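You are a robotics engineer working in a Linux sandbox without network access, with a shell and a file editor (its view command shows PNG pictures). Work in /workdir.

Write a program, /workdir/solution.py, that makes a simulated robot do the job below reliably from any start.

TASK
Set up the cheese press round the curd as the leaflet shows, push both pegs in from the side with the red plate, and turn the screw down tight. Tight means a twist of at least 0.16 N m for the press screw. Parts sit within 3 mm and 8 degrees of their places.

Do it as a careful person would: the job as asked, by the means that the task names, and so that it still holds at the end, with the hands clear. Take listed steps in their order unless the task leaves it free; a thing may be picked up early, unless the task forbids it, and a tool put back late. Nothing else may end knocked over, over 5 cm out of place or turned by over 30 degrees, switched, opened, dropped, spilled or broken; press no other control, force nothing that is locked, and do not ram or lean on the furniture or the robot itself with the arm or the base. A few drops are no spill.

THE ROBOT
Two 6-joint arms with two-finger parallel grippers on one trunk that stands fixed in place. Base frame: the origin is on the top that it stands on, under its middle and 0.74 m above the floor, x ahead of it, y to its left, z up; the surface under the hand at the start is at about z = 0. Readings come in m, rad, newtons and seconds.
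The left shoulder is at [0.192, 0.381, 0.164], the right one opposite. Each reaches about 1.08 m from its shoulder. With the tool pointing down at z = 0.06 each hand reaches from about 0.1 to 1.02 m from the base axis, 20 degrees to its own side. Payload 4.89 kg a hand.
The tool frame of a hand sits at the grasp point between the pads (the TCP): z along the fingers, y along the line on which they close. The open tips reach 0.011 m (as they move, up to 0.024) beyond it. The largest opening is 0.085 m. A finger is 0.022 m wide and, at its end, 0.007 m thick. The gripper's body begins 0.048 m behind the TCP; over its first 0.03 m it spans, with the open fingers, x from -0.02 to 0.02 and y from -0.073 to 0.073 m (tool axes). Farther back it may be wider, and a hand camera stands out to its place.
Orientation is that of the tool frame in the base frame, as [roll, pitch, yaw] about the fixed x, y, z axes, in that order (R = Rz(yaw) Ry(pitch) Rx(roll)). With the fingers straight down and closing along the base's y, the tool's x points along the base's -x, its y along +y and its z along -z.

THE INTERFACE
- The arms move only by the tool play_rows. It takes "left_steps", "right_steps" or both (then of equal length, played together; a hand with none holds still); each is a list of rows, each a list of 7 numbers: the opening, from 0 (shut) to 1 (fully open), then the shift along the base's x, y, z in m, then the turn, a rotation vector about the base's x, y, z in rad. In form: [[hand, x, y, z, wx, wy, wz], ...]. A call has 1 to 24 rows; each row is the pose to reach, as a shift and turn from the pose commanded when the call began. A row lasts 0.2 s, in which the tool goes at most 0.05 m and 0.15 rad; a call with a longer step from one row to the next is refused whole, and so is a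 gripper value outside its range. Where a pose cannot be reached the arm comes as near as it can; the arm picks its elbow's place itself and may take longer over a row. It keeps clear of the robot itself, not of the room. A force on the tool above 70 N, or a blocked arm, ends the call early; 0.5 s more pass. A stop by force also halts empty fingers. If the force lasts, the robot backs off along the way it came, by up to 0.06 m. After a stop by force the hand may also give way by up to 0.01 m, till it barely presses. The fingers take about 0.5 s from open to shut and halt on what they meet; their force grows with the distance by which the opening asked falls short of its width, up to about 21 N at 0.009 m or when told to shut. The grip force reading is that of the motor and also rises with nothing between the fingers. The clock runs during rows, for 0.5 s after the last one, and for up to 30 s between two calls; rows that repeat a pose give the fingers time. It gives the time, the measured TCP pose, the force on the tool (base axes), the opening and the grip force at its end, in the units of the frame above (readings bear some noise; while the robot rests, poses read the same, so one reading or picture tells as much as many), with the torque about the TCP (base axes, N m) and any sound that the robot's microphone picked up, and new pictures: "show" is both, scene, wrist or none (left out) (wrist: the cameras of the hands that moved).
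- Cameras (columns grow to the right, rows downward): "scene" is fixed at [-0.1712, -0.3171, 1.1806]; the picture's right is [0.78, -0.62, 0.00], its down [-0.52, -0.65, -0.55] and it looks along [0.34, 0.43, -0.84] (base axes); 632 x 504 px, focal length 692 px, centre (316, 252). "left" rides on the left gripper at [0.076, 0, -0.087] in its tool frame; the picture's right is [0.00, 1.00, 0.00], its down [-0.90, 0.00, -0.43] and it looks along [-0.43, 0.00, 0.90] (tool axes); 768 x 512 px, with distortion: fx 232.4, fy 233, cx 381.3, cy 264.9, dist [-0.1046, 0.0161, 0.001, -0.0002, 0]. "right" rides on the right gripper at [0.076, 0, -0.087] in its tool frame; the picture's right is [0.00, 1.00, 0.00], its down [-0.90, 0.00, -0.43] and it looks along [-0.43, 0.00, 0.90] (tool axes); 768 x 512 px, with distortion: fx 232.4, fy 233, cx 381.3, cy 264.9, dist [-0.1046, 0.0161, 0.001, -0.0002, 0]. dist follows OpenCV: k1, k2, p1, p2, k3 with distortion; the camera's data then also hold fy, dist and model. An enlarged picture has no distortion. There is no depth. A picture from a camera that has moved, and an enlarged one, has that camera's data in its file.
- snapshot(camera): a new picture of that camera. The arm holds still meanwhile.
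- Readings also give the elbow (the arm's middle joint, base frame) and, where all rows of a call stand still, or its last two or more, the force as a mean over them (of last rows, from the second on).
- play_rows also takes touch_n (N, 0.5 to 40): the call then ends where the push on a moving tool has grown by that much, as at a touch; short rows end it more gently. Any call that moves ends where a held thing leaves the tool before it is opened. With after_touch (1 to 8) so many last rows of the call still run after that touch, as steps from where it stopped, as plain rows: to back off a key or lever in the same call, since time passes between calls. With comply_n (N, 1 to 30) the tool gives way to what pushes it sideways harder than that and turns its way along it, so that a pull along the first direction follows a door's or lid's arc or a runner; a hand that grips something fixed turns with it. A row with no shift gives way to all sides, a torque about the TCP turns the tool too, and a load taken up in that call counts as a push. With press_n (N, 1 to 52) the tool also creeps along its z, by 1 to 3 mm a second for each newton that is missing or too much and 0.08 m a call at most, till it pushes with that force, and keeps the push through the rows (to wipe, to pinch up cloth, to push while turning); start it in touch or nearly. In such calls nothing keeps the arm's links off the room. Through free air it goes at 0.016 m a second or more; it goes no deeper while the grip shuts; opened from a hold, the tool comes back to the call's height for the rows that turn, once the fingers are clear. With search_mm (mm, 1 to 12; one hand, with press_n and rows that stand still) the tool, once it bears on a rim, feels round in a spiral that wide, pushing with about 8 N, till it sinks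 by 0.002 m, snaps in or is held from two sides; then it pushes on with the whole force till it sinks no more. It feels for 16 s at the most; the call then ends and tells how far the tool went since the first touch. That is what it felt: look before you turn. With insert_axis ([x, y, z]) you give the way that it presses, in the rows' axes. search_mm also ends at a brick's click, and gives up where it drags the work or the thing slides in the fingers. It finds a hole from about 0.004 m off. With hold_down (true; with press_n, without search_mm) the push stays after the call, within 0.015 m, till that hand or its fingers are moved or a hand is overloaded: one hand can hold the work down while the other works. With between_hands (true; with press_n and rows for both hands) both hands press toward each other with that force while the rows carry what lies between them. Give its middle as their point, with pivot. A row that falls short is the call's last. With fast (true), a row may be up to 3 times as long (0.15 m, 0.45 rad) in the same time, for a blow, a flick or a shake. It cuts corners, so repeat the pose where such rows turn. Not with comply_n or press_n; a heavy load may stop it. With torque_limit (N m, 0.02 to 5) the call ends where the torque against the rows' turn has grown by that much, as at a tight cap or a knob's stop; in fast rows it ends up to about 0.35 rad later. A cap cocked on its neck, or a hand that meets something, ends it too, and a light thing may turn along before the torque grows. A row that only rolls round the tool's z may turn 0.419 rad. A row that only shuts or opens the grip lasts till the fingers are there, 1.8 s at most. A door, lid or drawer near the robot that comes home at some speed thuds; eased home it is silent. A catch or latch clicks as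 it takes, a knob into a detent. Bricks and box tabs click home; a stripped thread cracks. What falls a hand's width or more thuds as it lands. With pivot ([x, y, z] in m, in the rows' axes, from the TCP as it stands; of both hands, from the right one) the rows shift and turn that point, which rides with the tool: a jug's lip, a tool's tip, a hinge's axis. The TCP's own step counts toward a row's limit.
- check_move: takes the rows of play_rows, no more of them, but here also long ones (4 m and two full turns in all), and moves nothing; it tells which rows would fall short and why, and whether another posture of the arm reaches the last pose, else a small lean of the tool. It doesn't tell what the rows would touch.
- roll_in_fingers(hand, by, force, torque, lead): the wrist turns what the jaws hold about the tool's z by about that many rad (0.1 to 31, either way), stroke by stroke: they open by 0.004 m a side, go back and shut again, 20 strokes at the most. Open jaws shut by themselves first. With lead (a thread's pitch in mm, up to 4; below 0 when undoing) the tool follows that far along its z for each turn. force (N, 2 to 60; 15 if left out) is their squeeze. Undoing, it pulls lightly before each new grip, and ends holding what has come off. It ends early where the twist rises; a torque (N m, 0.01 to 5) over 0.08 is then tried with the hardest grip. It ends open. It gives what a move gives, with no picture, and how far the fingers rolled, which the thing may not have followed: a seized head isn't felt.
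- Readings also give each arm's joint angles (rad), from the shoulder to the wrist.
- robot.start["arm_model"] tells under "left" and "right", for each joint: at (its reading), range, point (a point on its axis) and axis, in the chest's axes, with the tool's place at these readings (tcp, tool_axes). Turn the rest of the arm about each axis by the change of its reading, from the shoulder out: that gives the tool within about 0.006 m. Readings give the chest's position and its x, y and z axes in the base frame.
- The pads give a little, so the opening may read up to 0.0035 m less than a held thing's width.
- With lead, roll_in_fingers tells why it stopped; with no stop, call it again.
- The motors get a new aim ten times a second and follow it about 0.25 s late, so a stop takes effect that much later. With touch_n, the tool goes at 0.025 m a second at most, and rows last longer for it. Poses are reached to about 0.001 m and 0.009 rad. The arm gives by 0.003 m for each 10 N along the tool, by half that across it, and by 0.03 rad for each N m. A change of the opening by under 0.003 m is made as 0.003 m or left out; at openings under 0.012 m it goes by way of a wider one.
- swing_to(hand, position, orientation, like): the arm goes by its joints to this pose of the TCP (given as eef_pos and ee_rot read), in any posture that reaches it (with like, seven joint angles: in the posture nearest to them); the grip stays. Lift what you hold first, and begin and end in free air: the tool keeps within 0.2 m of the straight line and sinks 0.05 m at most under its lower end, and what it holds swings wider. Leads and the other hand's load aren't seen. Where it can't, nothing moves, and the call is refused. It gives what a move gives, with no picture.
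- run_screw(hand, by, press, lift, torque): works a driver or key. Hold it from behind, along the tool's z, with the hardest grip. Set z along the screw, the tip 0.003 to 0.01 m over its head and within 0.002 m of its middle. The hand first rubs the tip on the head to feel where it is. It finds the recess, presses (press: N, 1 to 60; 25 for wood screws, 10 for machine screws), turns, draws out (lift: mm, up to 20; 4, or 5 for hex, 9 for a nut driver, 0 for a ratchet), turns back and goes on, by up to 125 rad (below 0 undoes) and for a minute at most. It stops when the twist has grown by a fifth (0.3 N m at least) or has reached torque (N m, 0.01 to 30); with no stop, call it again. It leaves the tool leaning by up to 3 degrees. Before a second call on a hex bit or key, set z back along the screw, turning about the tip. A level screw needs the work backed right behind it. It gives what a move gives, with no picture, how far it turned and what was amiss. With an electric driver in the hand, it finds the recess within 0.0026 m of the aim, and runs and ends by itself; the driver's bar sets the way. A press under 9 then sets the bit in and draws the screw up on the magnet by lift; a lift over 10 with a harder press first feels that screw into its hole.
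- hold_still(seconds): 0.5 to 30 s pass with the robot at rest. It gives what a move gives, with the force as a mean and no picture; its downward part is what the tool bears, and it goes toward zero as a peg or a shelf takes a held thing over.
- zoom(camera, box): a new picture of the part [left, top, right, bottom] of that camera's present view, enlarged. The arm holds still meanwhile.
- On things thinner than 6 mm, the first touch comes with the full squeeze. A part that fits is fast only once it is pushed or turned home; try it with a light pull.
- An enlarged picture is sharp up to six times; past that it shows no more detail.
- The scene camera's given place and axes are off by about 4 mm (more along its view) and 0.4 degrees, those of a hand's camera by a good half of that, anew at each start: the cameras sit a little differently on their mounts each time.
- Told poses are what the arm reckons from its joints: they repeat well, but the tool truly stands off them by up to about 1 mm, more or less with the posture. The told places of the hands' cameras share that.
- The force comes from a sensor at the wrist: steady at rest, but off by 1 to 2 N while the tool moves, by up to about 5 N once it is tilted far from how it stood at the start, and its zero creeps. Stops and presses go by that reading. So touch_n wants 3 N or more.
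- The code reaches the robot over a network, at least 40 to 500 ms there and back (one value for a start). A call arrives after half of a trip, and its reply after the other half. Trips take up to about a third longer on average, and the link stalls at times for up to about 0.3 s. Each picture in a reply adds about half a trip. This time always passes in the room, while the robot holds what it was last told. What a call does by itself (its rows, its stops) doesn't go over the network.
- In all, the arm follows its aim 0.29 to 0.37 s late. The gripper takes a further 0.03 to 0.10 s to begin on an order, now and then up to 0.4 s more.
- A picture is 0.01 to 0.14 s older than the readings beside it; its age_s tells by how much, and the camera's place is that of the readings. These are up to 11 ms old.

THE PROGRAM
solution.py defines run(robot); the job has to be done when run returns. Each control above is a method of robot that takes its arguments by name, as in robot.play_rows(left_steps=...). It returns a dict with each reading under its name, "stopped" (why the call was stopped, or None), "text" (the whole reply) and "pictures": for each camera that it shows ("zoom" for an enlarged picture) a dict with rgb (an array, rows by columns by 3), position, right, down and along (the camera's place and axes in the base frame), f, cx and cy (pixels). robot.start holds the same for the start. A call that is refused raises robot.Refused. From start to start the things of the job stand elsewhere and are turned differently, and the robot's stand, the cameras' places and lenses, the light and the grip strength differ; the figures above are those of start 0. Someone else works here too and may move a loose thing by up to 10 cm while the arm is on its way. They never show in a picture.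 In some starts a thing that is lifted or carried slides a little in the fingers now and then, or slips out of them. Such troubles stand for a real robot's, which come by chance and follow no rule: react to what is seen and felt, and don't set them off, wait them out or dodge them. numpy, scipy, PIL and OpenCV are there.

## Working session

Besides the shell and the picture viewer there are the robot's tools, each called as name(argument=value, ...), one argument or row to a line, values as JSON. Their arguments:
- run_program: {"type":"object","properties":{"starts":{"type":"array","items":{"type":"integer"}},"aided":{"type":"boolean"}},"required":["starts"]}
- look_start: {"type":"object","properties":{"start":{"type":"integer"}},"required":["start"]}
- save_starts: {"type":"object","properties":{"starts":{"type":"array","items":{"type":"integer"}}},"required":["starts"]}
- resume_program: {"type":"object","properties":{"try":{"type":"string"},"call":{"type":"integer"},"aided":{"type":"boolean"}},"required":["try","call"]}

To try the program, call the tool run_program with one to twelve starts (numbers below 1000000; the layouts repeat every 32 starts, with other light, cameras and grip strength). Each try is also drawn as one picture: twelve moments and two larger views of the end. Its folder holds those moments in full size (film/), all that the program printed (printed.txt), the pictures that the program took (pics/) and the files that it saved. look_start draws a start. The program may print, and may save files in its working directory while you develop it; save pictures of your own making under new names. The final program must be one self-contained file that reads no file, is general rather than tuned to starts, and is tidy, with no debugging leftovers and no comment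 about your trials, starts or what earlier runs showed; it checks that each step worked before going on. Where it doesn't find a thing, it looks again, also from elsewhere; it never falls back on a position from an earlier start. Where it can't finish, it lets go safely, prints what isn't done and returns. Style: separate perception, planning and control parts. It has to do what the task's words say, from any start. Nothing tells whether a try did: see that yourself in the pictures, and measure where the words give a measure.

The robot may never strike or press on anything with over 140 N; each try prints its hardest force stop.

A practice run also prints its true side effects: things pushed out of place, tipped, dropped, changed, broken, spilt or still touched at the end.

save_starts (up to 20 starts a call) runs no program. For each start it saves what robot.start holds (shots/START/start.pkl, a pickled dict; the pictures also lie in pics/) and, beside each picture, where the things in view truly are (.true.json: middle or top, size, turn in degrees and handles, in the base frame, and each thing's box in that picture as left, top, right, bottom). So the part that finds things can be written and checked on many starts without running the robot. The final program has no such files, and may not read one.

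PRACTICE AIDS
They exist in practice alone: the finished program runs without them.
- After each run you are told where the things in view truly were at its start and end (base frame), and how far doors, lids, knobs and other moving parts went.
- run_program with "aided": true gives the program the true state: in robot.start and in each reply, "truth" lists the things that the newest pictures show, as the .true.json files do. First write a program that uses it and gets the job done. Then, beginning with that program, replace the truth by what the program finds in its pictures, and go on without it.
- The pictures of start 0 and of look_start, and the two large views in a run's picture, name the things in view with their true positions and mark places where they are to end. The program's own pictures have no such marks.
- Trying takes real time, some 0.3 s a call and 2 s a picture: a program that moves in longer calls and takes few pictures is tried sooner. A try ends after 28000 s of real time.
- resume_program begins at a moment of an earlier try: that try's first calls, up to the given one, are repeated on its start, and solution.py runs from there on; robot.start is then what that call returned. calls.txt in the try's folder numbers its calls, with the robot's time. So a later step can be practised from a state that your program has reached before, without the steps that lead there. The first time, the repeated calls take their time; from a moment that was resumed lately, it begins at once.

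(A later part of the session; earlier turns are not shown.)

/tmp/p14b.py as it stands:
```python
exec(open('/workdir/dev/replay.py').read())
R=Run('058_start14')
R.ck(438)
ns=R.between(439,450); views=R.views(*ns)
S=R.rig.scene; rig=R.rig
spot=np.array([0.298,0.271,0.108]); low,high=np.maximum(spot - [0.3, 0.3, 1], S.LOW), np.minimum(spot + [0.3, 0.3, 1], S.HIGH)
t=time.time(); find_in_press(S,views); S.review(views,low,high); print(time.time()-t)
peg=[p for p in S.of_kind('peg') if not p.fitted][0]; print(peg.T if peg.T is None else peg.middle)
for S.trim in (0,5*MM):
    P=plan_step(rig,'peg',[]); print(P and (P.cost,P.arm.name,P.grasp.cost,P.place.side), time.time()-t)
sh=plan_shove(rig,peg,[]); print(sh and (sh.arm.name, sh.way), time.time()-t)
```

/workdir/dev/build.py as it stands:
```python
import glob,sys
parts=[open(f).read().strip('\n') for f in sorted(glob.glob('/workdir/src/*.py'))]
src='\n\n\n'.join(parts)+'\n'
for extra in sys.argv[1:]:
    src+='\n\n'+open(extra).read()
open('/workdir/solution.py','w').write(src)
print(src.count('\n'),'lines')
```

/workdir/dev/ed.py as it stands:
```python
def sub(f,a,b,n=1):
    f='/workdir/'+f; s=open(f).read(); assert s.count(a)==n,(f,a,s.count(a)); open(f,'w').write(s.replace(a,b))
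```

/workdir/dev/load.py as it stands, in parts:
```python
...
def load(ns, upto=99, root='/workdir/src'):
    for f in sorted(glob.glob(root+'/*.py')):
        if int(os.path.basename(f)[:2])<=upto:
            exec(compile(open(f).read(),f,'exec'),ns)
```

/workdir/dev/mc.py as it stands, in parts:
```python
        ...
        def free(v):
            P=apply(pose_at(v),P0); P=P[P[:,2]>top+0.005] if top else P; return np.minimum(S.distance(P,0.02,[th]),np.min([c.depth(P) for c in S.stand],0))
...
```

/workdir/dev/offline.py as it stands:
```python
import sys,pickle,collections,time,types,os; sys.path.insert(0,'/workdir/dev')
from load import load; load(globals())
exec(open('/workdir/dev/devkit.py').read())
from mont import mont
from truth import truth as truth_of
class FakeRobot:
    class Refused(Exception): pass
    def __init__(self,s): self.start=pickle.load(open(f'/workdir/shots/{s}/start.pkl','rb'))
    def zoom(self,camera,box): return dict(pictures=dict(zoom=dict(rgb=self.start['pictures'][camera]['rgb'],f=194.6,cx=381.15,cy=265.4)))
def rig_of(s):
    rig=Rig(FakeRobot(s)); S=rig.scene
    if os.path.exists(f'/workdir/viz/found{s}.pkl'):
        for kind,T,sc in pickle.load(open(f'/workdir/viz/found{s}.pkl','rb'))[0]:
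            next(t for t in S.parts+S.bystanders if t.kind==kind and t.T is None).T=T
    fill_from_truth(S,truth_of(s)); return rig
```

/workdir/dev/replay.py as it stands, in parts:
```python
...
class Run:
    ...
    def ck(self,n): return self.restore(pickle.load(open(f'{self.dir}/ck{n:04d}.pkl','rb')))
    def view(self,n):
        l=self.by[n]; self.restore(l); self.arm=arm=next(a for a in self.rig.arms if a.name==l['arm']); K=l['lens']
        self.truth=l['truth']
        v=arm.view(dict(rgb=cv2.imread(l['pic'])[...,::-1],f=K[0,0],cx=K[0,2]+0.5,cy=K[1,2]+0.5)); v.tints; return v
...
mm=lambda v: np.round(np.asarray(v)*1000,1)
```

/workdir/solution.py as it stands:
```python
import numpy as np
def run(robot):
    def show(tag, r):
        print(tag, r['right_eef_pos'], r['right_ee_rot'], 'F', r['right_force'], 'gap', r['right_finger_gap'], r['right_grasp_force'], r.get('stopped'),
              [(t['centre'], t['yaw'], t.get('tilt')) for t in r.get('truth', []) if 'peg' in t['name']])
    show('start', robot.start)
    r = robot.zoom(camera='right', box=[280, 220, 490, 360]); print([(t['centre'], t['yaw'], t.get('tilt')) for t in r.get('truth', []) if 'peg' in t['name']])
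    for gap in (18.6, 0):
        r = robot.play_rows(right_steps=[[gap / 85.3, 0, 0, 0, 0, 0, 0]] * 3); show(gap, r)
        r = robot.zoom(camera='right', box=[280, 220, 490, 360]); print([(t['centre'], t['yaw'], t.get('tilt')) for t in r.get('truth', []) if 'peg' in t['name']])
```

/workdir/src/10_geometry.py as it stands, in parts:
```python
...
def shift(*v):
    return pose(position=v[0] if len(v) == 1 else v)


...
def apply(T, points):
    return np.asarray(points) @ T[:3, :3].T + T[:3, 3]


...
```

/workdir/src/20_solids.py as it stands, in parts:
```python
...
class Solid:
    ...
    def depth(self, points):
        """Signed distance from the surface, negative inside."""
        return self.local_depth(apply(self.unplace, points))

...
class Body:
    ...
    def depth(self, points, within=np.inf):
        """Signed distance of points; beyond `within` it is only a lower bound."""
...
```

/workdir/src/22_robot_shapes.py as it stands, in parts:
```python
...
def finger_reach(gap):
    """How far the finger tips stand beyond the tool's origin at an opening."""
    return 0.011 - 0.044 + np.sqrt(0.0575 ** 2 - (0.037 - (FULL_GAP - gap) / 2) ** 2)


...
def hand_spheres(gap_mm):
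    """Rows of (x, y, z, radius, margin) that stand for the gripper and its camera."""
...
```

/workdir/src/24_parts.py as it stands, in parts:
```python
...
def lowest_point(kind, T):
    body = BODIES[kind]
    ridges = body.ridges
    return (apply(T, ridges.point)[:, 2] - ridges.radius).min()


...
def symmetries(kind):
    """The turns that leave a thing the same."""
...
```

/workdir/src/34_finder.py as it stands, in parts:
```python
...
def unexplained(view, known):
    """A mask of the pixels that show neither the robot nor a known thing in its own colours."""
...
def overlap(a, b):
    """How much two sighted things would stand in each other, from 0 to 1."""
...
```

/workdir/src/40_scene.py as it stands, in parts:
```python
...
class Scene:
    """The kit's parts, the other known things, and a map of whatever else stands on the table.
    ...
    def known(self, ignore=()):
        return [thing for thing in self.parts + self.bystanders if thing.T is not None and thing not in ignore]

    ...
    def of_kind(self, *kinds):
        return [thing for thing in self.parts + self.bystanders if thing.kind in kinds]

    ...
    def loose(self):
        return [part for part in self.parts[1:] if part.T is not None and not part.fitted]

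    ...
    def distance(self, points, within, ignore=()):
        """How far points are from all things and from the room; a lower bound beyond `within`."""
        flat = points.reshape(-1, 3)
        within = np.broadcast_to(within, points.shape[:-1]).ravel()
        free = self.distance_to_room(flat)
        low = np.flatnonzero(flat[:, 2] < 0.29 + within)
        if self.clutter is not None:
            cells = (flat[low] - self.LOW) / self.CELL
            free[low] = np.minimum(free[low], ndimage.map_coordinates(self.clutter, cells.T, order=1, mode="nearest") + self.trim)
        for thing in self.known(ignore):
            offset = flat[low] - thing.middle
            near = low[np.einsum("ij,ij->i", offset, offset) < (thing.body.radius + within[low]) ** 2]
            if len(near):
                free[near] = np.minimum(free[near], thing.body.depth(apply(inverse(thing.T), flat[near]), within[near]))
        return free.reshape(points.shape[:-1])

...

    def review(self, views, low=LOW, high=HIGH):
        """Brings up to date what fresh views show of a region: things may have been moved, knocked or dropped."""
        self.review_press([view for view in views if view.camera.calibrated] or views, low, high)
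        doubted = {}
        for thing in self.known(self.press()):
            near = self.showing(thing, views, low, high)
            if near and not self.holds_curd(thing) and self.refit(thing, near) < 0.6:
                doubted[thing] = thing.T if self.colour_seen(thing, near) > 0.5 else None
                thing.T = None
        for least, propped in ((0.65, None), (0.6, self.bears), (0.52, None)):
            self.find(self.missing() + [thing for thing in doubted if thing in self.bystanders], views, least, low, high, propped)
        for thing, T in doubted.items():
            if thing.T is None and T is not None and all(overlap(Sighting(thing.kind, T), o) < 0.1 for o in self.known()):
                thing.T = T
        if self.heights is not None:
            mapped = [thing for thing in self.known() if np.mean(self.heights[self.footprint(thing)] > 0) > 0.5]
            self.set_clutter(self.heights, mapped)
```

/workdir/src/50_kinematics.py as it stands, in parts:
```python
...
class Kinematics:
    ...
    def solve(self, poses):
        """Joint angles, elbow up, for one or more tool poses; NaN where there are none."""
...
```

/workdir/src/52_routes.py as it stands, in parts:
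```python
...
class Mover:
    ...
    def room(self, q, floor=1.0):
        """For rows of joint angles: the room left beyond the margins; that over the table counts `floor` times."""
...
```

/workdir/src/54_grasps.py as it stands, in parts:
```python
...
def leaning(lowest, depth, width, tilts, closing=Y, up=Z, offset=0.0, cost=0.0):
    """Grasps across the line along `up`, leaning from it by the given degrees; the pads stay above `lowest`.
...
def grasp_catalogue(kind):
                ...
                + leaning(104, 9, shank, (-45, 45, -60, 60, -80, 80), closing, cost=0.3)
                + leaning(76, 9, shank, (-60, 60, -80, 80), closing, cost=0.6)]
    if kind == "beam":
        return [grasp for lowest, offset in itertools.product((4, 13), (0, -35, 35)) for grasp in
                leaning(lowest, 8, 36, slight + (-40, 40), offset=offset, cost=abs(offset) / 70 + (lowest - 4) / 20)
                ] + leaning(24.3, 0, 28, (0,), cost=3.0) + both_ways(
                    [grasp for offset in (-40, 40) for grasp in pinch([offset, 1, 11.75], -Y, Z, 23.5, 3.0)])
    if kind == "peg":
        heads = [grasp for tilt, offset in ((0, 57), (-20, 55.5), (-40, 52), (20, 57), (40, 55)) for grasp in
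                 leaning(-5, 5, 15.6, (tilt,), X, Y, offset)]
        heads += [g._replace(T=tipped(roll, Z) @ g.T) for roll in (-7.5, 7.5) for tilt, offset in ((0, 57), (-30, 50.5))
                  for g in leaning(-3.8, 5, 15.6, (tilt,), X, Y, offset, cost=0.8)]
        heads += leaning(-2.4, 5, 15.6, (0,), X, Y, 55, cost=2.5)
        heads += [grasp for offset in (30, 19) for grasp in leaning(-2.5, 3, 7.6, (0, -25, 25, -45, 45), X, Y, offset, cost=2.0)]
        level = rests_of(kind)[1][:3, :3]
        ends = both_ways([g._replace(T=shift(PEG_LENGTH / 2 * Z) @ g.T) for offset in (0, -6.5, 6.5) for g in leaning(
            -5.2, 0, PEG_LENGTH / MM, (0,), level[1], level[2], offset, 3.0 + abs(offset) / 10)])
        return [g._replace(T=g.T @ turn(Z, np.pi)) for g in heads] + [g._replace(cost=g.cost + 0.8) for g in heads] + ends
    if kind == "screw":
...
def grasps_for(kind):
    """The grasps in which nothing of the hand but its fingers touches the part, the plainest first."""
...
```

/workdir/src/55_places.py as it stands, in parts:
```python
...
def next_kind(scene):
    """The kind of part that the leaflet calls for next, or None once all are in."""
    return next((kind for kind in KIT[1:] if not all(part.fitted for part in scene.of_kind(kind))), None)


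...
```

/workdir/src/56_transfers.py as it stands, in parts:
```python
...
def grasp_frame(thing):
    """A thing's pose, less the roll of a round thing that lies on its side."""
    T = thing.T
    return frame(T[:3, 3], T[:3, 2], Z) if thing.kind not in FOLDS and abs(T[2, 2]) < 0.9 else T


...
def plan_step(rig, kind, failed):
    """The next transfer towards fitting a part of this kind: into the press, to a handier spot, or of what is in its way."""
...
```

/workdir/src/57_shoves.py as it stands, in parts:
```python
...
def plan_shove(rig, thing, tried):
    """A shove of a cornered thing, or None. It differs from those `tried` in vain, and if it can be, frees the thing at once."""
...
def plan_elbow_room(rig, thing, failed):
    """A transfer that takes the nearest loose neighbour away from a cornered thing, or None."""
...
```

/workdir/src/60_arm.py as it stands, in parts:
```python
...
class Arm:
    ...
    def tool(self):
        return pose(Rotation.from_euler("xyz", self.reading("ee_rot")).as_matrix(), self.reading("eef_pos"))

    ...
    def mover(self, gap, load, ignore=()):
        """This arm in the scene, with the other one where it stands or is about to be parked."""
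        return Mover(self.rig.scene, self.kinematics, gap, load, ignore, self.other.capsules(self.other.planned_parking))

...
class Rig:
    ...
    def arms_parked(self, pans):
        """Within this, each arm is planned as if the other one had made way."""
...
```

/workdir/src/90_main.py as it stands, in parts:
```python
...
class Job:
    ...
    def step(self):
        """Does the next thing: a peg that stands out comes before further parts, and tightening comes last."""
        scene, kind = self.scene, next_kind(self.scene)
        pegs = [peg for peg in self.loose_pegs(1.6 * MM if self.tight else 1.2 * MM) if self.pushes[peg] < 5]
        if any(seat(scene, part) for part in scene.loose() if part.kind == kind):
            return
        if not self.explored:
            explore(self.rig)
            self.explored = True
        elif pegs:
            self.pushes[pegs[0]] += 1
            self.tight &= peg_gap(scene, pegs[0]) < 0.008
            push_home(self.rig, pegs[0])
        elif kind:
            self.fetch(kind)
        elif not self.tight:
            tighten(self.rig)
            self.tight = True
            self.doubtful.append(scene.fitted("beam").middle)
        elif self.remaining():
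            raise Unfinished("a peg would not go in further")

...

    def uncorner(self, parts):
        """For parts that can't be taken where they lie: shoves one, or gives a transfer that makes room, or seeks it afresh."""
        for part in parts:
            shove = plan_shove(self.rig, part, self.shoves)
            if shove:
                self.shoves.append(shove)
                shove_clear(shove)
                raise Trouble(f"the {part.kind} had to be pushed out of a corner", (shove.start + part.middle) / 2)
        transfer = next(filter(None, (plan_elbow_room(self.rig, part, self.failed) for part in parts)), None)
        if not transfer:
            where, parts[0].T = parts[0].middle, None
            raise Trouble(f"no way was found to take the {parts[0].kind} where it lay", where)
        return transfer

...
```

resume_program(
  try="058_start4",
  call=457,
  aided=true,
)

```text
start 4: the program ran to its end; ended at 1101 s after 5 calls; force stops 0; side effects: cp peg0 is still touched; picture: runs/061_start4/film.png
truly, at the start (base frame, m): cheese press base middle [0.352, 0.019, 0.021], turned -98.0 degrees; press post middle [0.104, -0.24, 0.014], turned -154.0 degrees; press post middle [0.592, -0.245, 0.096], turned 164.0 degrees; locking peg middle [0.562, -0.31, 0.006], turned -15.0 degrees; whey dish middle [0.093, 0.2, 0.012], turned 116.0 degrees; drainer middle [0.255, 0.383, 0.009], turned 35.0 degrees; round curd middle [0.245, 0.264, 0.018], turned 140.0 degrees; mould hoop middle [0.113, -0.032, 0.026], turned 129.0 degrees; follower middle [0.291, -0.169, 0.017], turned 112.0 degrees; pressure block middle [0.267, -0.253, 0.013], turned 43.0 degrees; cross beam middle [0.23, 0.015, 0.015], turned -90.0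 degrees; press screw middle [0.355, -0.372, 0.016], turned -162.0 degrees; leaflet middle [0.599, 0.082, 0.133], turned -84.0 degrees; post holder middle [0.445, -0.24, 0.017], turned -90.0 degrees; gingerbread man middle [0.46, -0.445, 0.045], turned -90.0 degrees; yellow lollipop middle [0.355, -0.457, 0.037], turned -90.0 degrees
truly, at the end (base frame, m): cheese press base middle [0.352, 0.019, 0.021], turned -98.0 degrees; press post middle [0.364, 0.106, 0.107], turned 82.0 degrees; locking peg middle [0.07, -0.113, 0.008], turned -81.0 degrees; press post middle [0.339, -0.069, 0.107], turned -98.0 degrees; locking peg middle [0.562, -0.31, 0.006], turned -15.0 degrees; whey dish middle [0.351, 0.018, 0.048], turned 138.0 degrees; drainer middle [0.352, 0.019, 0.049], turned -123.0 degrees; mould hoop middle [0.352, 0.018, 0.071], turned 52.0 degrees; follower middle [0.352, 0.018, 0.097], turned 134.0 degrees; pressure block middle [0.352, 0.018, 0.115], turned 66.0 degrees; cross beam middle [0.351, 0.019, 0.169], turned -98.0 degrees; press screw middle [0.355, -0.372, 0.016], turned -162.0 degrees; peg rest middle [0.26, -0.34, 0.007], turned -90.0 degrees; red lollipop middle [0.27, -0.433, 0.037], turned -90.0 degrees; post holder middle [0.445, -0.24, 0.017], turned -90.0 degrees
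start [0.0395, -0.1212, 0.0329] [3.141, 0.242, -2.894] F [-0.3, 1.1, 0.1] gap 0.0333 0.0 None [([0.068, -0.113, 0.006], -75.0, 13), ([0.562, -0.31, 0.006], -15.0, 13), ([0.26, -0.34, 0.007], -90.0, 0)]
[([0.068, -0.113, 0.006], -75.0, 13), ([0.562, -0.31, 0.006], -15.0, 13), ([0.26, -0.34, 0.007], -90.0, 0)]
15.1 [0.0394, -0.1212, 0.0329] [3.141, 0.242, -2.894] F [-0.4, 1.4, 0.3] gap 0.0157 0.4 None [([0.069, -0.113, 0.007], -76.0, 12), ([0.562, -0.31, 0.006], -15.0, 13), ([0.26, -0.34, 0.007], -90.0, 0)]
[([0.069, -0.113, 0.007], -76.0, 12), ([0.562, -0.31, 0.006], -15.0, 13), ([0.26, -0.34, 0.007], -90.0, 0)]
0 [0.0388, -0.1198, 0.0383] [-3.14, 0.246, -2.892] F [-4.8, 0.7, 16.4] gap 0.0 22.4 None [([0.07, -0.113, 0.008], -81.0, 41), ([0.562, -0.31, 0.006], -15.0, 13), ([0.26, -0.34, 0.007], -90.0, 0)]
[([0.07, -0.113, 0.008], -81.0, 41), ([0.562, -0.31, 0.006], -15.0, 13), ([0.26, -0.34, 0.007], -90.0, 0)]
```

```bash
cd /workdir && sed -i 's/for gap in (15.1, 0)/for gap in (18.6, 0)/' solution.py
```

```text
(no output)
```

resume_program(
  try="058_start4",
  call=457,
  aided=true,
)

```text
start 4: the program ran to its end; ended at 1101 s after 5 calls; force stops 0; side effects: cp peg0 is still touched; picture: runs/062_start4/film.png
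truly, at the start (base frame, m): cheese press base middle [0.352, 0.019, 0.021], turned -98.0 degrees; press post middle [0.104, -0.24, 0.014], turned -154.0 degrees; press post middle [0.592, -0.245, 0.096], turned 164.0 degrees; locking peg middle [0.562, -0.31, 0.006], turned -15.0 degrees; whey dish middle [0.093, 0.2, 0.012], turned 116.0 degrees; drainer middle [0.255, 0.383, 0.009], turned 35.0 degrees; round curd middle [0.245, 0.264, 0.018], turned 140.0 degrees; mould hoop middle [0.113, -0.032, 0.026], turned 129.0 degrees; follower middle [0.291, -0.169, 0.017], turned 112.0 degrees; pressure block middle [0.267, -0.253, 0.013], turned 43.0 degrees; cross beam middle [0.23, 0.015, 0.015], turned -90.0 degrees; press screw middle [0.355, -0.372, 0.016], turned -162.0 degrees; leaflet middle [0.599, 0.082, 0.133], turned -84.0 degrees; post holder middle [0.445, -0.24, 0.017], turned -90.0 degrees; gingerbread man middle [0.46, -0.445, 0.045], turned -90.0 degrees; yellow lollipop middle [0.355, -0.457, 0.037], turned -90.0 degrees
truly, at the end (base frame, m): cheese press base middle [0.352, 0.019, 0.021], turned -98.0 degrees; press post middle [0.364, 0.106, 0.107], turned 82.0 degrees; locking peg middle [0.069, -0.114, 0.007], turned -76.0 degrees; press post middle [0.339, -0.069, 0.107], turned -98.0 degrees; locking peg middle [0.562, -0.31, 0.006], turned -15.0 degrees; whey dish middle [0.351, 0.018, 0.048], turned 138.0 degrees; drainer middle [0.352, 0.019, 0.049], turned -123.0 degrees; mould hoop middle [0.352, 0.018, 0.071], turned 52.0 degrees; follower middle [0.352, 0.018, 0.097], turned 134.0 degrees; pressure block middle [0.352, 0.018, 0.115], turned 66.0 degrees; cross beam middle [0.351, 0.019, 0.169], turned -98.0 degrees; press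 screw middle [0.355, -0.372, 0.016], turned -162.0 degrees; peg rest middle [0.26, -0.34, 0.007], turned -90.0 degrees; red lollipop middle [0.27, -0.433, 0.037], turned -90.0 degrees; post holder middle [0.445, -0.24, 0.017], turned -90.0 degrees
start [0.0395, -0.1212, 0.0329] [3.141, 0.242, -2.894] F [-0.3, 1.1, 0.1] gap 0.0333 0.0 None [([0.068, -0.113, 0.006], -75.0, 13), ([0.562, -0.31, 0.006], -15.0, 13), ([0.26, -0.34, 0.007], -90.0, 0)]
[([0.068, -0.113, 0.006], -75.0, 13), ([0.562, -0.31, 0.006], -15.0, 13), ([0.26, -0.34, 0.007], -90.0, 0)]
18.6 [0.0394, -0.1212, 0.0329] [3.141, 0.242, -2.894] F [-0.5, 1.4, 0.0] gap 0.0182 0.0 None [([0.068, -0.113, 0.006], -75.0, 13), ([0.562, -0.31, 0.006], -15.0, 13), ([0.26, -0.34, 0.007], -90.0, 0)]
[([0.068, -0.113, 0.006], -75.0, 13), ([0.562, -0.31, 0.006], -15.0, 13), ([0.26, -0.34, 0.007], -90.0, 0)]
0 [0.0394, -0.1212, 0.0329] [3.141, 0.242, -2.894] F [-0.6, 1.6, 0.3] gap 0.0157 40.2 None [([0.069, -0.114, 0.007], -76.0, 13), ([0.562, -0.31, 0.006], -15.0, 13), ([0.26, -0.34, 0.007], -90.0, 0)]
[([0.069, -0.114, 0.007], -76.0, 13), ([0.562, -0.31, 0.006], -15.0, 13), ([0.26, -0.34, 0.007], -90.0, 0)]
```

```bash
cd /workdir && cat > /tmp/e.py <<'EOF'
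exec(open('/workdir/dev/ed.py').read())
sub('src/54_grasps.py','''        heads = [grasp for tilt, offset in ((0, 57), (-20, 55.5), (-40, 52), (20, 57), (40, 55)) for grasp in
                 leaning(-5, 5, 15.6, (tilt,), X, Y, offset)]
''','''        leans_and_holds = ((0, 57, -5), (-20, 54, -6.4), (-40, 52, -5.6), (20, 57, -5), (40, 55, -5))
        heads = [grasp for tilt, offset, low in leans_and_holds for grasp in leaning(low, 5, 15.6, (tilt,), X, Y, offset)]
''')
EOF
python /tmp/e.py; python dev/build.py; cat > /tmp/p4b.py <<'EOF'
exec(open('/workdir/dev/replay.py').read())
import glob
for name,n in (('058_start4',450),):
    R=Run(name); rig=R.ck(n)
    P=plan_step(rig,'peg',[]); print(P.cost,P.arm.name,P.grasp.cost,P.place.side,np.degrees(np.arccos(-P.tool[2,2])))
    print(mm(apply(P.tool,[[s*0.011,0,finger_reach(0.0156)] for s in (-1,1)])), mm(apply(P.grasp.T,[[s*0.011,0,finger_reach(0.0156)] for s in (-1,1)])))
EOF
python /tmp/p4b.py; sed -n 60,105p src/22_robot_shapes.py; sed -n 1,75p src/52_routes.py
```

```text
3253 lines
1.774684568217089 right 0.3490658503988659 1 14.29753194117676
[[  57.7 -115.9    8.3]
 [  37.1 -121.2    2.9]] [[-0.   1.1 42. ]
 [ 0.  -6.4 62.6]]
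    solids = gripper_body(gap_mm).solids
    corners = np.vstack([pad.corners() for pad in solids[:2]])
    groups = [(np.column_stack([corners, np.zeros(len(corners))]), MM),
              (np.vstack([spheres_in(s) for s in solids[:4]]), 1.2 * MM),
              (np.vstack([spheres_in(s) for s in solids[4:]]), 3 * MM),
              (np.array([[0, 0, -0.105, 0.04], [0, 0, -0.135, 0.043], [-0.042, 0, -0.105, 0.022],
                         [0.05, 0, -0.11, 0.02], [0.082, -0.01, -0.099, 0.024], [0.082, 0.01, -0.099, 0.024]]), 8 * MM)]
    return np.vstack([np.column_stack([rows, np.full(len(rows), margin)]) for rows, margin in groups])


def arm_capsules(kinematics, q):
    """The arm's links as (start, end, radius), from the shoulder to the wrist, for rows of joint angles."""
    c = kinematics.chain(q)
    side, link, elbow, wrist, knuckle = (c[k] for k in ("side", "link", "elbow", "wrist", "knuckle"))
    base, tool_z = kinematics.base + 0 * side, c["tool"][:, :3, 2]
    offset = kinematics.shoulder_offset * side
    return [(base + 0.05 * side, base + 0.158 * side, 0.062), (base + offset, elbow + offset, 0.052),
            (elbow + 0.02 * side, elbow + 0.155 * side, 0.06), (elbow, wrist, 0.042),
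            (wrist - 0.015 * side, wrist + 0.11 * side, 0.042), (knuckle - 0.11 * link, knuckle, 0.042),
            (knuckle - 0.02 * tool_z, knuckle + 0.085 * tool_z, 0.042)]


def stand_capsules(bases):
    """What of the robot never moves: the arms' columns and the camera pole between them."""
    found = [((0, 0, 0), (0, 0, 0.03), 0.05), ((-0.08, 0, 0.075), (0.025, 0, 0.075), 0.035),
             ((-0.01, 0, 0.08), (-0.2, 0, 0.9), 0.025)]
    for base in bases:
        foot = base * [1, 1, 0]
        found += [(foot, foot + 0.016 * Z, 0.078), (foot + 0.054 * Z, foot + 0.056 * Z, 0.062, FOOT_BERTH),
                  (foot + 0.062 * Z, base + 0.015 * Z, 0.062, OWN_BERTH)]
    return [Capsule(*c) for c in found]


class Capsule:
    """A round-ended rod in the base frame; it screens and collides like a body, and arms give it a berth."""

    def __init__(self, start, end, thickness, berth=LEAST_BERTH):
        self.start, self.span = np.ravel(start).astype(float), np.ravel(end) - np.ravel(start)
        self.thickness, self.berth = thickness, berth
        self.middle = self.start + self.span / 2
        self.radius = np.linalg.norm(self.span) / 2 + thickness

    def depth(self, points, within=None):
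        p = points - self.start
        p = p - np.clip(p @ self.span / (self.span @ self.span), 0, 1)[..., None] * self.span
        return np.sqrt(np.einsum("...i,...i", p, p)) - self.thickness
# ======================================================================================
# Planning: clearance and routes
# ======================================================================================

Load = namedtuple("Load", "thing T")

# With less room than this, a pose or route is a last resort.
SCANT = 0.003


def within_berth(free, berth):
    """The room beside a part of the robot; all the berth counts as scant room, for the arm may well be let in there."""
    over, band = free - LEAST_BERTH + SCANT, berth - LEAST_BERTH + SCANT
    return over - np.clip(over, 0, band) * (1 - SCANT / band)


@lru_cache(None)
def load_spheres(kind):
    points = BODIES[kind].skin(7 * MM)[0]
    points = points[np.linspace(0, len(points) - 1, min(len(points), 140)).astype(int)]
    return np.column_stack([points, np.zeros(len(points)), np.full(len(points), 0.5 * MM)])


class Mover:
    """One arm with a given opening and load, checked against the scene."""

    LINK_SPHERES = (4, 12, 4, 12, 5, 4, 4)
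    LINK_MARGINS = np.repeat([0.004, 0.01, 0.012, 0.012, 0.012, 0.012, 0.012], LINK_SPHERES)

    def __init__(self, scene, kinematics, gap, load=None, ignore=(), others=()):
        self.scene, self.kinematics, self.others = scene, kinematics, list(others)
        self.ignore = set(ignore) | ({load.thing} if load else set())
        self.hand = hand_spheres(round(gap / MM))
        self.robot_spheres = sum(self.LINK_SPHERES) + len(self.hand)
        if load:
            carried = load_spheres(load.thing.kind)
            self.hand = np.vstack([self.hand, np.column_stack([apply(load.T, carried[:, :3]), carried[:, 3:]])])

    def spheres(self, q):
        """Centres (pose, sphere, 3), radii and margins of the spheres that stand for arm, hand and load."""
        centres, radii = [], []
        for (start, end, radius), n in zip(arm_capsules(self.kinematics, q), self.LINK_SPHERES):
            centres.append(start[:, None] + np.linspace(0, 1, n)[:, None] * (end - start)[:, None])
            radii += [radius] * n
        tool = self.kinematics.chain(q)["tool"]
        centres.append(np.einsum("nij,sj->nsi", tool[:, :3, :3], self.hand[:, :3]) + tool[:, None, :3, 3])
        return (np.concatenate(centres, 1), np.append(radii, self.hand[:, 3]),
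                np.append(self.LINK_MARGINS, self.hand[:, 4]))

    def room(self, q, floor=1.0):
        """For rows of joint angles: the room left beyond the margins; that over the table counts `floor` times."""
        q = np.atleast_2d(q)
        room = np.full(len(q), -1.0)
        usable = ~np.isnan(q).any(1)
        if not usable.any():
            return room
        centres, radii, margins = self.spheres(q[usable])
        needed = radii + margins
        free = self.scene.distance(centres, needed + 0.03, self.ignore) - needed
        free = np.minimum(free, floor * (centres[..., 2] - needed))
        links = np.cumsum(self.LINK_SPHERES)
        robot = np.arange(len(radii)) < self.robot_spheres

        def beside(spheres, gaps, berth):
            free[:, spheres] = np.minimum(free[:, spheres], within_berth(
                gaps - needed[spheres], np.where(robot[spheres], berth, LEAST_BERTH)))

        for capsule in self.scene.stand + self.others:
            spheres = slice(0 if capsule in self.others else links[2], None)
            beside(spheres, capsule.depth(centres[:, spheres]), capsule.berth)
        upper_arm, lower_arm = slice(0, links[1]), np.r_[links[2] + 3:links[3]:2, links[3]:links[4]]
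        from_wrist, hand = slice(links[4], None), links[6] + np.flatnonzero(self.hand[:, :2].any(1))
        for outer, inner in ((from_wrist, upper_arm), (hand, lower_arm)):
            apart = np.linalg.norm(centres[:, outer, None] - centres[:, None, inner], axis=-1)
            beside(outer, (apart - radii[inner]).min(2), OWN_BERTH)
```

```bash
cd /workdir && cat >> /tmp/p14b.py <<'EOF'
pickle.dump([p.T for p in S.parts],open('/tmp/p14.pkl','wb'))
EOF
sed -i '/^for S.trim/,/^sh=plan_shove/d' /tmp/p14b.py; python /tmp/p14b.py; cat > /tmp/p14c.py <<'EOF'
exec(open('/workdir/dev/replay.py').read())
R=Run('058_start14')
R.ck(438); R.view(449)
S=R.rig.scene; rig=R.rig
for p,T in zip(S.parts,pickle.load(open('/tmp/p14.pkl','rb'))): p.T=T
peg=[p for p in S.of_kind('peg') if not p.fitted][0]
B=inverse(S.base.T); print('tip',mm(apply(B@peg.T,[0,0,0])),'head',mm(apply(B@peg.T,[0,0,PEG_LENGTH])), 'base z',mm(S.base.T[2,3]), 'low',mm(lowest_point('peg',peg.T)))
peg.T=shift((S.base.T[2,3]+BASE_TOP-lowest_point('peg',peg.T))*Z)@peg.T
t=time.time()
P=plan_step(rig,'peg',[]); print(P and (P.cost,P.arm.name,P.grasp.cost,P.place.side,P.tool[:3,2]), time.time()-t)
sh=plan_shove(rig,peg,[]); print(sh and (sh.arm.name, sh.way), time.time()-t)
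EOF
python /tmp/p14c.py
```

```text
20.639862537384033
[0.30251941 0.28639272 0.04108819]
tip [-70.4  -3.1  37. ] head [-54.6 -61.8  43.4] base z 0.9 low 34.6
None 21.804280757904053
None 32.691224098205566
```

```bash
cd /workdir && cat dev/why2.py | head -40; cat >> /tmp/p14c.py <<'EOF'
EOF
cat > /tmp/p14d.py <<'EOF'
exec(open('/tmp/p14c.py').read().split('t=time.time()')[0])
res=[]
for g in grasps_for('peg'):
    tools = grasp_frame(peg) @ symmetries('peg') @ g.T
    tools = tools[(tools[:, 2, 2] < -0.35) & (np.abs(tools[:, 2, 1]) < 0.4)]
    for T in tools:
        sp=hand_spheres(round(g.gap/MM)); c=apply(T,sp[:,:3]); need=sp[:,3]+sp[:,4]
        worst=min(((np.min(t.body.depth(apply(inverse(t.T),c))-need),t.kind,int(np.argmin(t.body.depth(apply(inverse(t.T),c))-need))) for t in S.known([peg])))
        res.append((worst[0],worst[1],worst[2],round(g.cost,2),round(g.gap*1000),round(g.width*1000),np.round(B[:3,:3]@T[:3,2],2),np.round(B[:3,:3]@T[:3,0],2),T))
res.sort(key=lambda r:-r[0])
for r in res[:14]:
    with rig.arms_parked(Arm.PARKING_FAR_OUT):
        print(round(r[0]*1000,1),*r[1:-1],[mm(a.mover(r[4]*MM,None,[peg]).room(a.kinematics.solve(r[-1]))[0]) for a in rig.arms])
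EOF
python /tmp/p14d.py
```

```text
# why no grasp in a checkpoint: python dev/why2.py RUN CK KIND
exec(open('/workdir/dev/replay.py').read())
exec(open('/workdir/dev/why.py').read().split("if __name__")[0].split('\n',1)[1])
def why(rig,th):
    res=[]
    with rig.arms_parked(Arm.PARKING):
      for arm in rig.arms:
        for g in grasps_for(th.kind):
            tools=grasp_frame(th)@symmetries(th.kind)@g.T; tools=tools[(tools[:,2,2]<-0.35)&(np.abs(tools[:,2,1])<0.4)]
            for tl in tools:
                m=arm.mover(g.gap,None,[th]); w=min([blame(m,tl@shift(0,0,-b)) for b in (0,0.03,0.075)]+[blame(arm.mover(g.width,None,[th]),tl)]+[blame(arm.mover(g.width,Load(th,inverse(g.T))),shift(h*Z)@tl) for h in (0.03,0.06)])
                res.append((float(round(w[0]*1000,1)),w[1],arm.name,float(round(g.cost,2)),round(g.width*1000),round(g.gap*1000),round(np.degrees(np.arccos(-tl[2,2])))))
    print(*sorted(res,reverse=True)[:8],sep='\n')
if __name__=='__main__':
    R=Run(sys.argv[1]); rig=R.ck(int(sys.argv[2])); S=rig.scene; th=[p for p in S.loose() if p.kind==sys.argv[3]][0]
    print([a.camera.calibrated for a in rig.arms]); why(rig,th); cv2.imwrite('/workdir/viz/a.png',draw_top(S,th.middle,0.2,520))
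tip [-70.4  -3.1  37. ] head [-54.6 -61.8  43.4] base z 0.9 low 34.6
-0.4 base 39 1.85 20 16 [ 0.17  0.3  -0.94] [ 0.34 -0.91 -0.23] [np.float64(-1000.0), np.float64(-0.7)]
-1.2 dish 99 0.85 23 16 [ 0.17  0.3  -0.94] [ 0.34 -0.91 -0.23] [np.float64(-1000.0), np.float64(-1.2)]
-1.5 dish 99 2.2 20 16 [-0.15  0.54 -0.83] [ 0.22 -0.8  -0.56] [np.float64(-1000.0), np.float64(-1.5)]
-1.5 dish 81 3.0 20 16 [-0.15  0.54 -0.83] [-0.22  0.8   0.56] [np.float64(-1000.0), np.float64(-1.5)]
-1.5 base 7 2.2 20 16 [ 0.05  0.59 -0.8 ] [ 0.38 -0.75 -0.54] [np.float64(-1000.0), np.float64(-1.5)]
-1.5 base 15 3.0 20 16 [ 0.05  0.59 -0.8 ] [-0.38  0.75  0.54] [np.float64(-1000.0), np.float64(-1.5)]
-1.5 dish 98 2.2 20 16 [-0.34  0.49 -0.8 ] [ 0.05 -0.84 -0.54] [np.float64(-1000.0), np.float64(-1.5)]
-1.7 base 7 2.82 20 16 [ 0.21  0.49 -0.85] [ 0.42 -0.83 -0.37] [np.float64(-1000.0), np.float64(-1.7)]
-1.7 base 7 2.82 20 16 [ 0.21  0.49 -0.85] [ 0.42 -0.83 -0.37] [np.float64(-1000.0), np.float64(-1.7)]
-1.8 base 7 1.2 23 16 [ 0.05  0.59 -0.8 ] [ 0.38 -0.75 -0.54] [np.float64(-1000.0), np.float64(-1.8)]
-1.8 base 15 2.0 23 16 [ 0.05  0.59 -0.8 ] [-0.38  0.75  0.54] [np.float64(-1000.0), np.float64(-1.8)]
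-2.2 base 7 1.82 23 16 [ 0.21  0.49 -0.85] [ 0.42 -0.83 -0.37] [np.float64(-1000.0), np.float64(-2.2)]
-2.2 base 7 1.82 23 16 [ 0.21  0.49 -0.85] [ 0.42 -0.83 -0.37] [np.float64(-1000.0), np.float64(-2.2)]
-2.4 dish 98 1.2 23 16 [-0.34  0.49 -0.8 ] [ 0.05 -0.84 -0.54] [np.float64(-1000.0), np.float64(-2.4)]
```

```bash
cd /workdir && sed -n 1,52p src/40_scene.py; grep -n "trim" src/*.py dev/*.py; cat dev/mc.py; cat dev/mc_hooks.py
```

```text
# ======================================================================================
# Perception: what is known of the table
# ======================================================================================

OPEN_PADS = Body([Block((-0.011, 0.04255, -0.027), (0.011, 0.04915, 0.0104), place=turn(Z, a)) for a in (0, np.pi)],
                 spacing=1.5 * MM)


class Thing:
    """A thing of a known kind. T is its pose, or None while it is in a hand or its whereabouts are unknown.

    A part that sits in the press is `fitted`; `side` then tells the two posts and the two pegs apart."""

    def __init__(self, kind):
        self.kind, self.body = kind, BODIES[kind]
        self.T, self.held, self.fitted, self.side = None, False, False, 0

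    @property
    def middle(self):
        return apply(self.T, self.body.middle)

    @property
    def corners(self):
        return corners_of(self.body, self.T)


class Scene:
    """The kit's parts, the other known things, and a map of whatever else stands on the table.

    The map draws things some millimetres too large; `trim` of that is taken off when a part can't be had otherwise."""

    LOW, HIGH, CELL = np.array([-0.1, -0.95, 0.0]), np.array([0.7, 0.9, 0.4]), 0.005

    # The wall beyond the table, the table's length, and the edge of the open door as seen from the table's left end.
    WALL, LENGTH, DOOR = 0.715, 1.92, frame((-0.06, 0.1, 0), Z, (0.369, 0.929, 0))

    def __init__(self, bases):
        self.parts = [Thing(kind) for kind in KIT]
        self.bystanders = [Thing(kind) for kind in BYSTANDERS]
        self.base = self.parts[0]
        self.bases, self.stand = bases, stand_capsules(bases)
        self.left_edge = 0.45
        self.heights = self.clutter = None
        self.trim = 0.0

    def known(self, ignore=()):
        return [thing for thing in self.parts + self.bystanders if thing.T is not None and thing not in ignore]

    def scenery(self, ignore=()):
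        return [(thing.body, thing.T) for thing in self.known(ignore)]

    def of_kind(self, *kinds):
src/40_scene.py:30:    The map draws things some millimetres too large; `trim` of that is taken off when a part can't be had otherwise."""
src/40_scene.py:44:        self.trim = 0.0
src/40_scene.py:89:            free[low] = np.minimum(free[low], ndimage.map_coordinates(self.clutter, cells.T, order=1, mode="nearest") + self.trim)
src/90_main.py:109:        for self.scene.trim in (0.0, 5 * MM):
# dropped parts at random, often in touch with things: is there a way on?  python dev/mc.py make OUT kinds n | run FILE.. 
exec(open('/workdir/dev/offline.py').read())
from scipy.optimize import minimize
def setq(arm,q):
    a=np.array(arm.rig.state[arm.name+'_joint angles'],float); a[Kinematics.JOINTS]=q; arm.rig.state[arm.name+'_joint angles']=a
    T=arm.kinematics.forward(q); arm.rig.state[arm.name+'_eef_pos']=T[:3,3]; arm.rig.state[arm.name+'_ee_rot']=Rotation.from_matrix(T[:3,:3]).as_euler('xyz')
RIGS={}
def stage(s,kind,second):
    if s not in RIGS:
        rig=rig_of(s); RIGS[s]=rig,[t.T for t in rig.scene.parts+rig.scene.bystanders]
        for arm in rig.arms: setq(arm,arm.parking())
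    rig,Ts=RIGS[s]; S=rig.scene
    for t,T in zip(S.parts+S.bystanders,Ts): t.T,t.fitted,t.side=T,False,0
    S.left_edge=max(S.of_kind('saucer')[0].middle[1]+0.22,0.45) if S.of_kind('saucer')[0].T is not None else 0.55
    k=KIT.index(kind)+(second if KIT.count(kind)>1 else 0)
    for i,th in enumerate(S.parts[1:k],1):
        pl=open_places(S,th.kind)[(s+i)%2 if len(open_places(S,th.kind))>1 else 0]; th.T=pl.T; th.fitted=True; th.side=pl.side
    return rig,S,S.parts[k]
def make(kind,rng):
    top=0.0363*kind.endswith('^'); kind=kind.rstrip('^')
    while True:
        s=int(rng.integers(20)); second=int(rng.integers(2)); rig,S,th=stage(s,kind,second)
        if th.T is None or S.base.T is None: continue
        rests=rests_of(kind); i=int(rng.integers(len(rests)))
        if kind in('peg','screw'): i=1
        if kind=='post' and i==0: i=1
        goal=open_places(S,kind)[0].T[:2,3]; rolls=abs(rests[i][2,2])<0.9 and kind not in FOLDS
        p=th.middle[:2]+min(rng.uniform(0,1.2),1)*(goal-th.middle[:2])+rng.normal(0,0.06 if rolls else 0.03,2)
        if top: p=apply(S.base.T,[rng.uniform(-.118,.118),rng.uniform(-.068,.068),0])[:2]
        P0=apply(rests[i],skin_of(kind)[0][::3])
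        def pose_at(v): return shift(v[0]/10,v[1]/10,top)@turn(Z,v[2])
        def free(v):
            P=apply(pose_at(v),P0); P=P[P[:,2]>top+0.005] if top else P; return np.minimum(S.distance(P,0.02,[th]),np.min([c.depth(P) for c in S.stand],0))
        for _ in range(300):
            v=np.array([*(10*(p+rng.normal(0,0.003*_**0.8,2))),rng.uniform(0,7)])
            if free(v).min()>0.001: break
        else: continue
        gap=rng.uniform(0.0003,0.004); step=0.1
        for _ in range(120):
            w=v+rng.normal(0,1,3)*[step,step,3*step]*rng.uniform(0,1)**2
            if np.linalg.norm(w[:2]/10-p)<np.linalg.norm(v[:2]/10-p) and free(w).min()>gap: v=w
        T=pose_at(v)@rests[i]
        if top and (np.abs(apply(inverse(S.base.T)@T,P0[:0].tolist()+[th.body.middle]+[apply(inverse(rests[i]),q) for q in P0[P0[:,2]<0.0012]])[:,:2])>[.118,.068]).any(1).mean()>(0.0 if kind in('peg','screw','follower') else 0.3): continue
        if 0<apply(T,th.body.middle)[0]<0.68 and T[1,3]<S.left_edge-0.02: return dict(s=s,kind=kind,second=second,T=T,rest=i,gap=free(v).min())
def solve(case):
    rig,S,th=stage(case['s'],case['kind'],case['second']); th.T=case['T']; kind=th.kind; out=[]
    for other in S.loose():
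        if other.kind==kind and other is not th and 0: pass
    for k in range(9):
        others=[o for o in S.loose() if o.kind==kind and o is not th]
        P=plan_any(rig,kind) if 'plan_any' in globals() else plan_step(rig,kind,[])
        if P is None:
            if sim_shove(rig,th,out): continue
            P=plan_elbow_room(rig,th,[])
            if P is None: return False,out
            out.append('room')
        out.append(f'{P.thing.kind}:{P.arm.name[0]}{P.cost:.1f}/g{P.grasp.cost:.1f}')
        P.thing.T=P.place.T
        if P.place.side is not None:
            P.thing.fitted,P.thing.side=True,P.place.side
            if P.thing is th: return True,out
        elif leans(P.thing.kind,P.thing.T): T2=levelled(P.thing.kind,P.thing.T); P.thing.T=shift(-lowest_point(P.thing.kind,T2)*Z)@T2
    return False,out+['loop']
def sim_shove(rig,th,out):
    for way in shoves_for(rig.scene,th)[:10]:
        if best_hand(rig,lambda arm: best_shove(arm,th,way)):
            th.T=shift(way)@th.T; out.append(f'shove{np.linalg.norm(way)*1000:.0f}'); return True
    return False
if os.path.exists('/workdir/dev/mc_hooks.py'): exec(open('/workdir/dev/mc_hooks.py').read())
if __name__=='__main__':
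    if sys.argv[1]=='make':
        rng=np.random.default_rng(int(sys.argv[5]) if sys.argv[5:] else 0)
        pickle.dump([make(k,rng) for k in sys.argv[3].split(',') for _ in range(int(sys.argv[4]))],open(sys.argv[2],'wb'))
    else:
        cases=pickle.load(open(sys.argv[2],'rb')); ids=eval(sys.argv[3]) if sys.argv[3:] else range(len(cases))
        for i in ids:
            if i>=len(cases): break
            c=cases[i]; t0=time.time(); ok,out=solve(c)
            print(i,'ok  ' if ok else 'FAIL',c['s'],c['kind'],c['rest'],c['T'][:2,3].round(2),f"gap{c['gap']*1000:.0f}",*out,f'{time.time()-t0:.0f}s',flush=True)
def sim_shove(rig,th,out):
    P=plan_shove(rig,th,[])
    if P:
        way=P.way; tools,costs=[np.concatenate(v) for v in zip(*[shoving_poses(rig.scene,th,way,c) for c in (True,False)])]; c=costs[np.argmin(np.linalg.norm(tools-P.tool,axis=(1,2)))]
        a=np.degrees(np.arccos(min(1,abs(unit(way)@lengthwise(rig.scene,th)))))
        th.T=shift(way-7*MM*unit(way))@th.T; out.append(f'shove{np.linalg.norm(way)*1000:.0f}{P[0].name[0]}/a{a:.0f}/t{np.degrees(np.arccos(-P[1][2,2])):.0f}/m{c/0.8:.0f}'); return True
    return False
```

```bash
cd /workdir && cat > /tmp/e.py <<'EOF'
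exec(open('/workdir/dev/ed.py').read())
sub('src/40_scene.py','''    The map draws things some millimetres too large; `trim` of that is taken off when a part can't be had otherwise."""
''','''    When a part can't be had otherwise, `trim` is taken off the mapped things, which are drawn some millimetres too large,
    and at the last `brush` off the known ones, so that the fingers may just brush them."""
''')
sub('src/40_scene.py','''        self.trim = 0.0
''','''        self.trim = self.brush = 0.0
''')
sub('src/40_scene.py','''                free[near] = np.minimum(free[near], thing.body.depth(apply(inverse(thing.T), flat[near]), within[near]))
''','''                depth = thing.body.depth(apply(inverse(thing.T), flat[near]), within[near])
                free[near] = np.minimum(free[near], depth + self.brush)
''')
sub('src/40_scene.py','''    def review(self, views, low=LOW, high=HIGH):
''','''    def rest_on_base(self, part):
        """Lifts a loose part onto the base's top if it seems to reach a little into that."""
        sunk = BASE_TOP - lowest_point(part.kind, inverse(self.base.T) @ part.T)
        if 0 < sunk < 3.5 * MM and overlap(part, self.base) > 0:
            part.T = shift(sunk * Z) @ part.T

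    def review(self, views, low=LOW, high=HIGH):
''')
sub('src/40_scene.py','''                thing.T = T
        if self.heights is not None:
''','''                thing.T = T
        for part in self.loose():
            self.rest_on_base(part)
        if self.heights is not None:
''')
sub('src/90_main.py','''        for self.scene.trim in (0.0, 5 * MM):
            self.transfer = transfer = plan_step(self.rig, kind, self.failed)
            if transfer:
                break
        else:
            self.transfer = transfer = self.uncorner(parts)
''','''        self.transfer = transfer = self.plan(kind) or self.plan(kind, 5 * MM) or self.uncorner(parts)
''')
sub('src/90_main.py','''    def uncorner(self, parts):
        """For parts that can't be taken where they lie: shoves one, or gives a transfer that makes room, or seeks it afresh."""
''','''    def plan(self, kind, trim=0.0, brush=0.0):
        self.scene.trim, self.scene.brush = trim, brush
        return plan_step(self.rig, kind, self.failed)

    def uncorner(self, parts):
        """For parts that can't be taken where they lie: shoves one, or gives a transfer that makes room or just gets by."""
''')
sub('src/90_main.py','''        transfer = next(filter(None, (plan_elbow_room(self.rig, part, self.failed) for part in parts)), None)
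        if not transfer:
''','''        transfers = (plan_elbow_room(self.rig, part, self.failed) for part in parts)
        transfer = next(filter(None, transfers), None) or self.plan(parts[0].kind, 5 * MM, 2 * MM)
        if not transfer:
''')
sub('src/90_main.py','''        scene, kind = self.scene, next_kind(self.scene)
        pegs =''','''        scene, kind = self.scene, next_kind(self.scene)
        scene.brush = 0.0
        pegs =''')
sub('dev/mc.py','''            if P is None: return False,out
            out.append('room')''','''            if P is None:
                S.brush=2*MM; P=plan_step(rig,kind,[]); S.brush=0; out.append('brush')
            else: out.append('room')
            if P is None: return False,out''')
EOF
python /tmp/e.py; python dev/build.py; python /tmp/p14b.py; cat > /tmp/p14c2.py <<'EOF'
exec(open('/tmp/p14c.py').read().split('peg.T=shift')[0])
for S.brush in (1*MM,2*MM,3*MM):
    t=time.time()
    P=plan_step(rig,'peg',[]); print(P and (P.cost,P.arm.name,P.grasp.cost,P.place.side,P.tool[:3,2]), time.time()-t)
EOF
python /tmp/p14c2.py; python -c "
import pickle;print([ (i,c['kind']) for i,c in enumerate(pickle.load(open('/tmp/mc/c.pkl','rb')))])"; ls /tmp/mc
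```

```text
3264 lines
21.174012184143066
[0.30251941 0.28639272 0.04336603]
tip [-70.4  -3.1  39.3] head [-54.6 -61.8  45.6] base z 0.9 low 36.9
None 21.21969699859619
(np.float64(6.275481381889666), 'right', np.float64(1.198131700797732), -1, array([ 0.59591373, -0.02001014, -0.80279911])) 17.78511142730713
(np.float64(5.370380800461612), 'right', np.float64(1.198131700797732), -1, array([ 0.59591373, -0.02001014, -0.80279911])) 16.895177841186523
[(0, 'peg'), (1, 'peg'), (2, 'peg'), (3, 'peg'), (4, 'peg'), (5, 'peg'), (6, 'peg'), (7, 'peg'), (8, 'peg'), (9, 'peg'), (10, 'peg'), (11, 'peg'), (12, 'peg'), (13, 'peg'), (14, 'peg'), (15, 'peg'), (16, 'peg'), (17, 'peg'), (18, 'peg'), (19, 'peg'), (20, 'peg'), (21, 'peg'), (22, 'peg'), (23, 'peg'), (24, 'peg'), (25, 'peg'), (26, 'peg'), (27, 'peg'), (28, 'peg'), (29, 'peg'), (30, 'screw'), (31, 'screw'), (32, 'screw'), (33, 'screw'), (34, 'screw'), (35, 'screw'), (36, 'screw'), (37, 'screw'), (38, 'screw'), (39, 'screw'), (40, 'block'), (41, 'block'), (42, 'block'), (43, 'block'), (44, 'block'), (45, 'block'), (46, 'block'), (47, 'block'), (48, 'block'), (49, 'block'), (50, 'post'), (51, 'post'), (52, 'post'), (53, 'post'), (54, 'post'), (55, 'post'), (56, 'post'), (57, 'post'), (58, 'post'), (59, 'post'), (60, 'follower'), (61, 'follower'), (62, 'follower'), (63, 'follower'), (64, 'follower'), (65, 'follower'), (66, 'follower'), (67, 'follower'), (68, 'follower'), (69, 'follower')]
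a.pkl
a0.txt
a1.txt
b.pkl
b0.txt
b1.txt
c.pkl
c0.txt
c1.txt
r0.txt
r1.txt
```

```bash
cd /workdir && python /tmp/lint.py; (python dev/mc.py run /tmp/mc/c.pkl "range(0,30)" > /tmp/mc/c0.txt 2>&1 &) ; sleep 20; cat /tmp/notight.py; cat > /tmp/cfg.py <<'EOF'
CORNER_CHANCE = dict(peg=1, screw=0.5, block=0.4, follower=0.3, post=0.3)
OVER = dict(peg=1, screw=1, block=1, follower=1, post=1)
EOF
python dev/build.py /tmp/cfg.py dev/spy.py dev/corner.py /tmp/notight.py
```

```text
unused arg limbs eye
unused arg limbs spacing
unused arg depth within
max len 130 0 75
G['tighten'] = lambda rig: None
3438 lines
```

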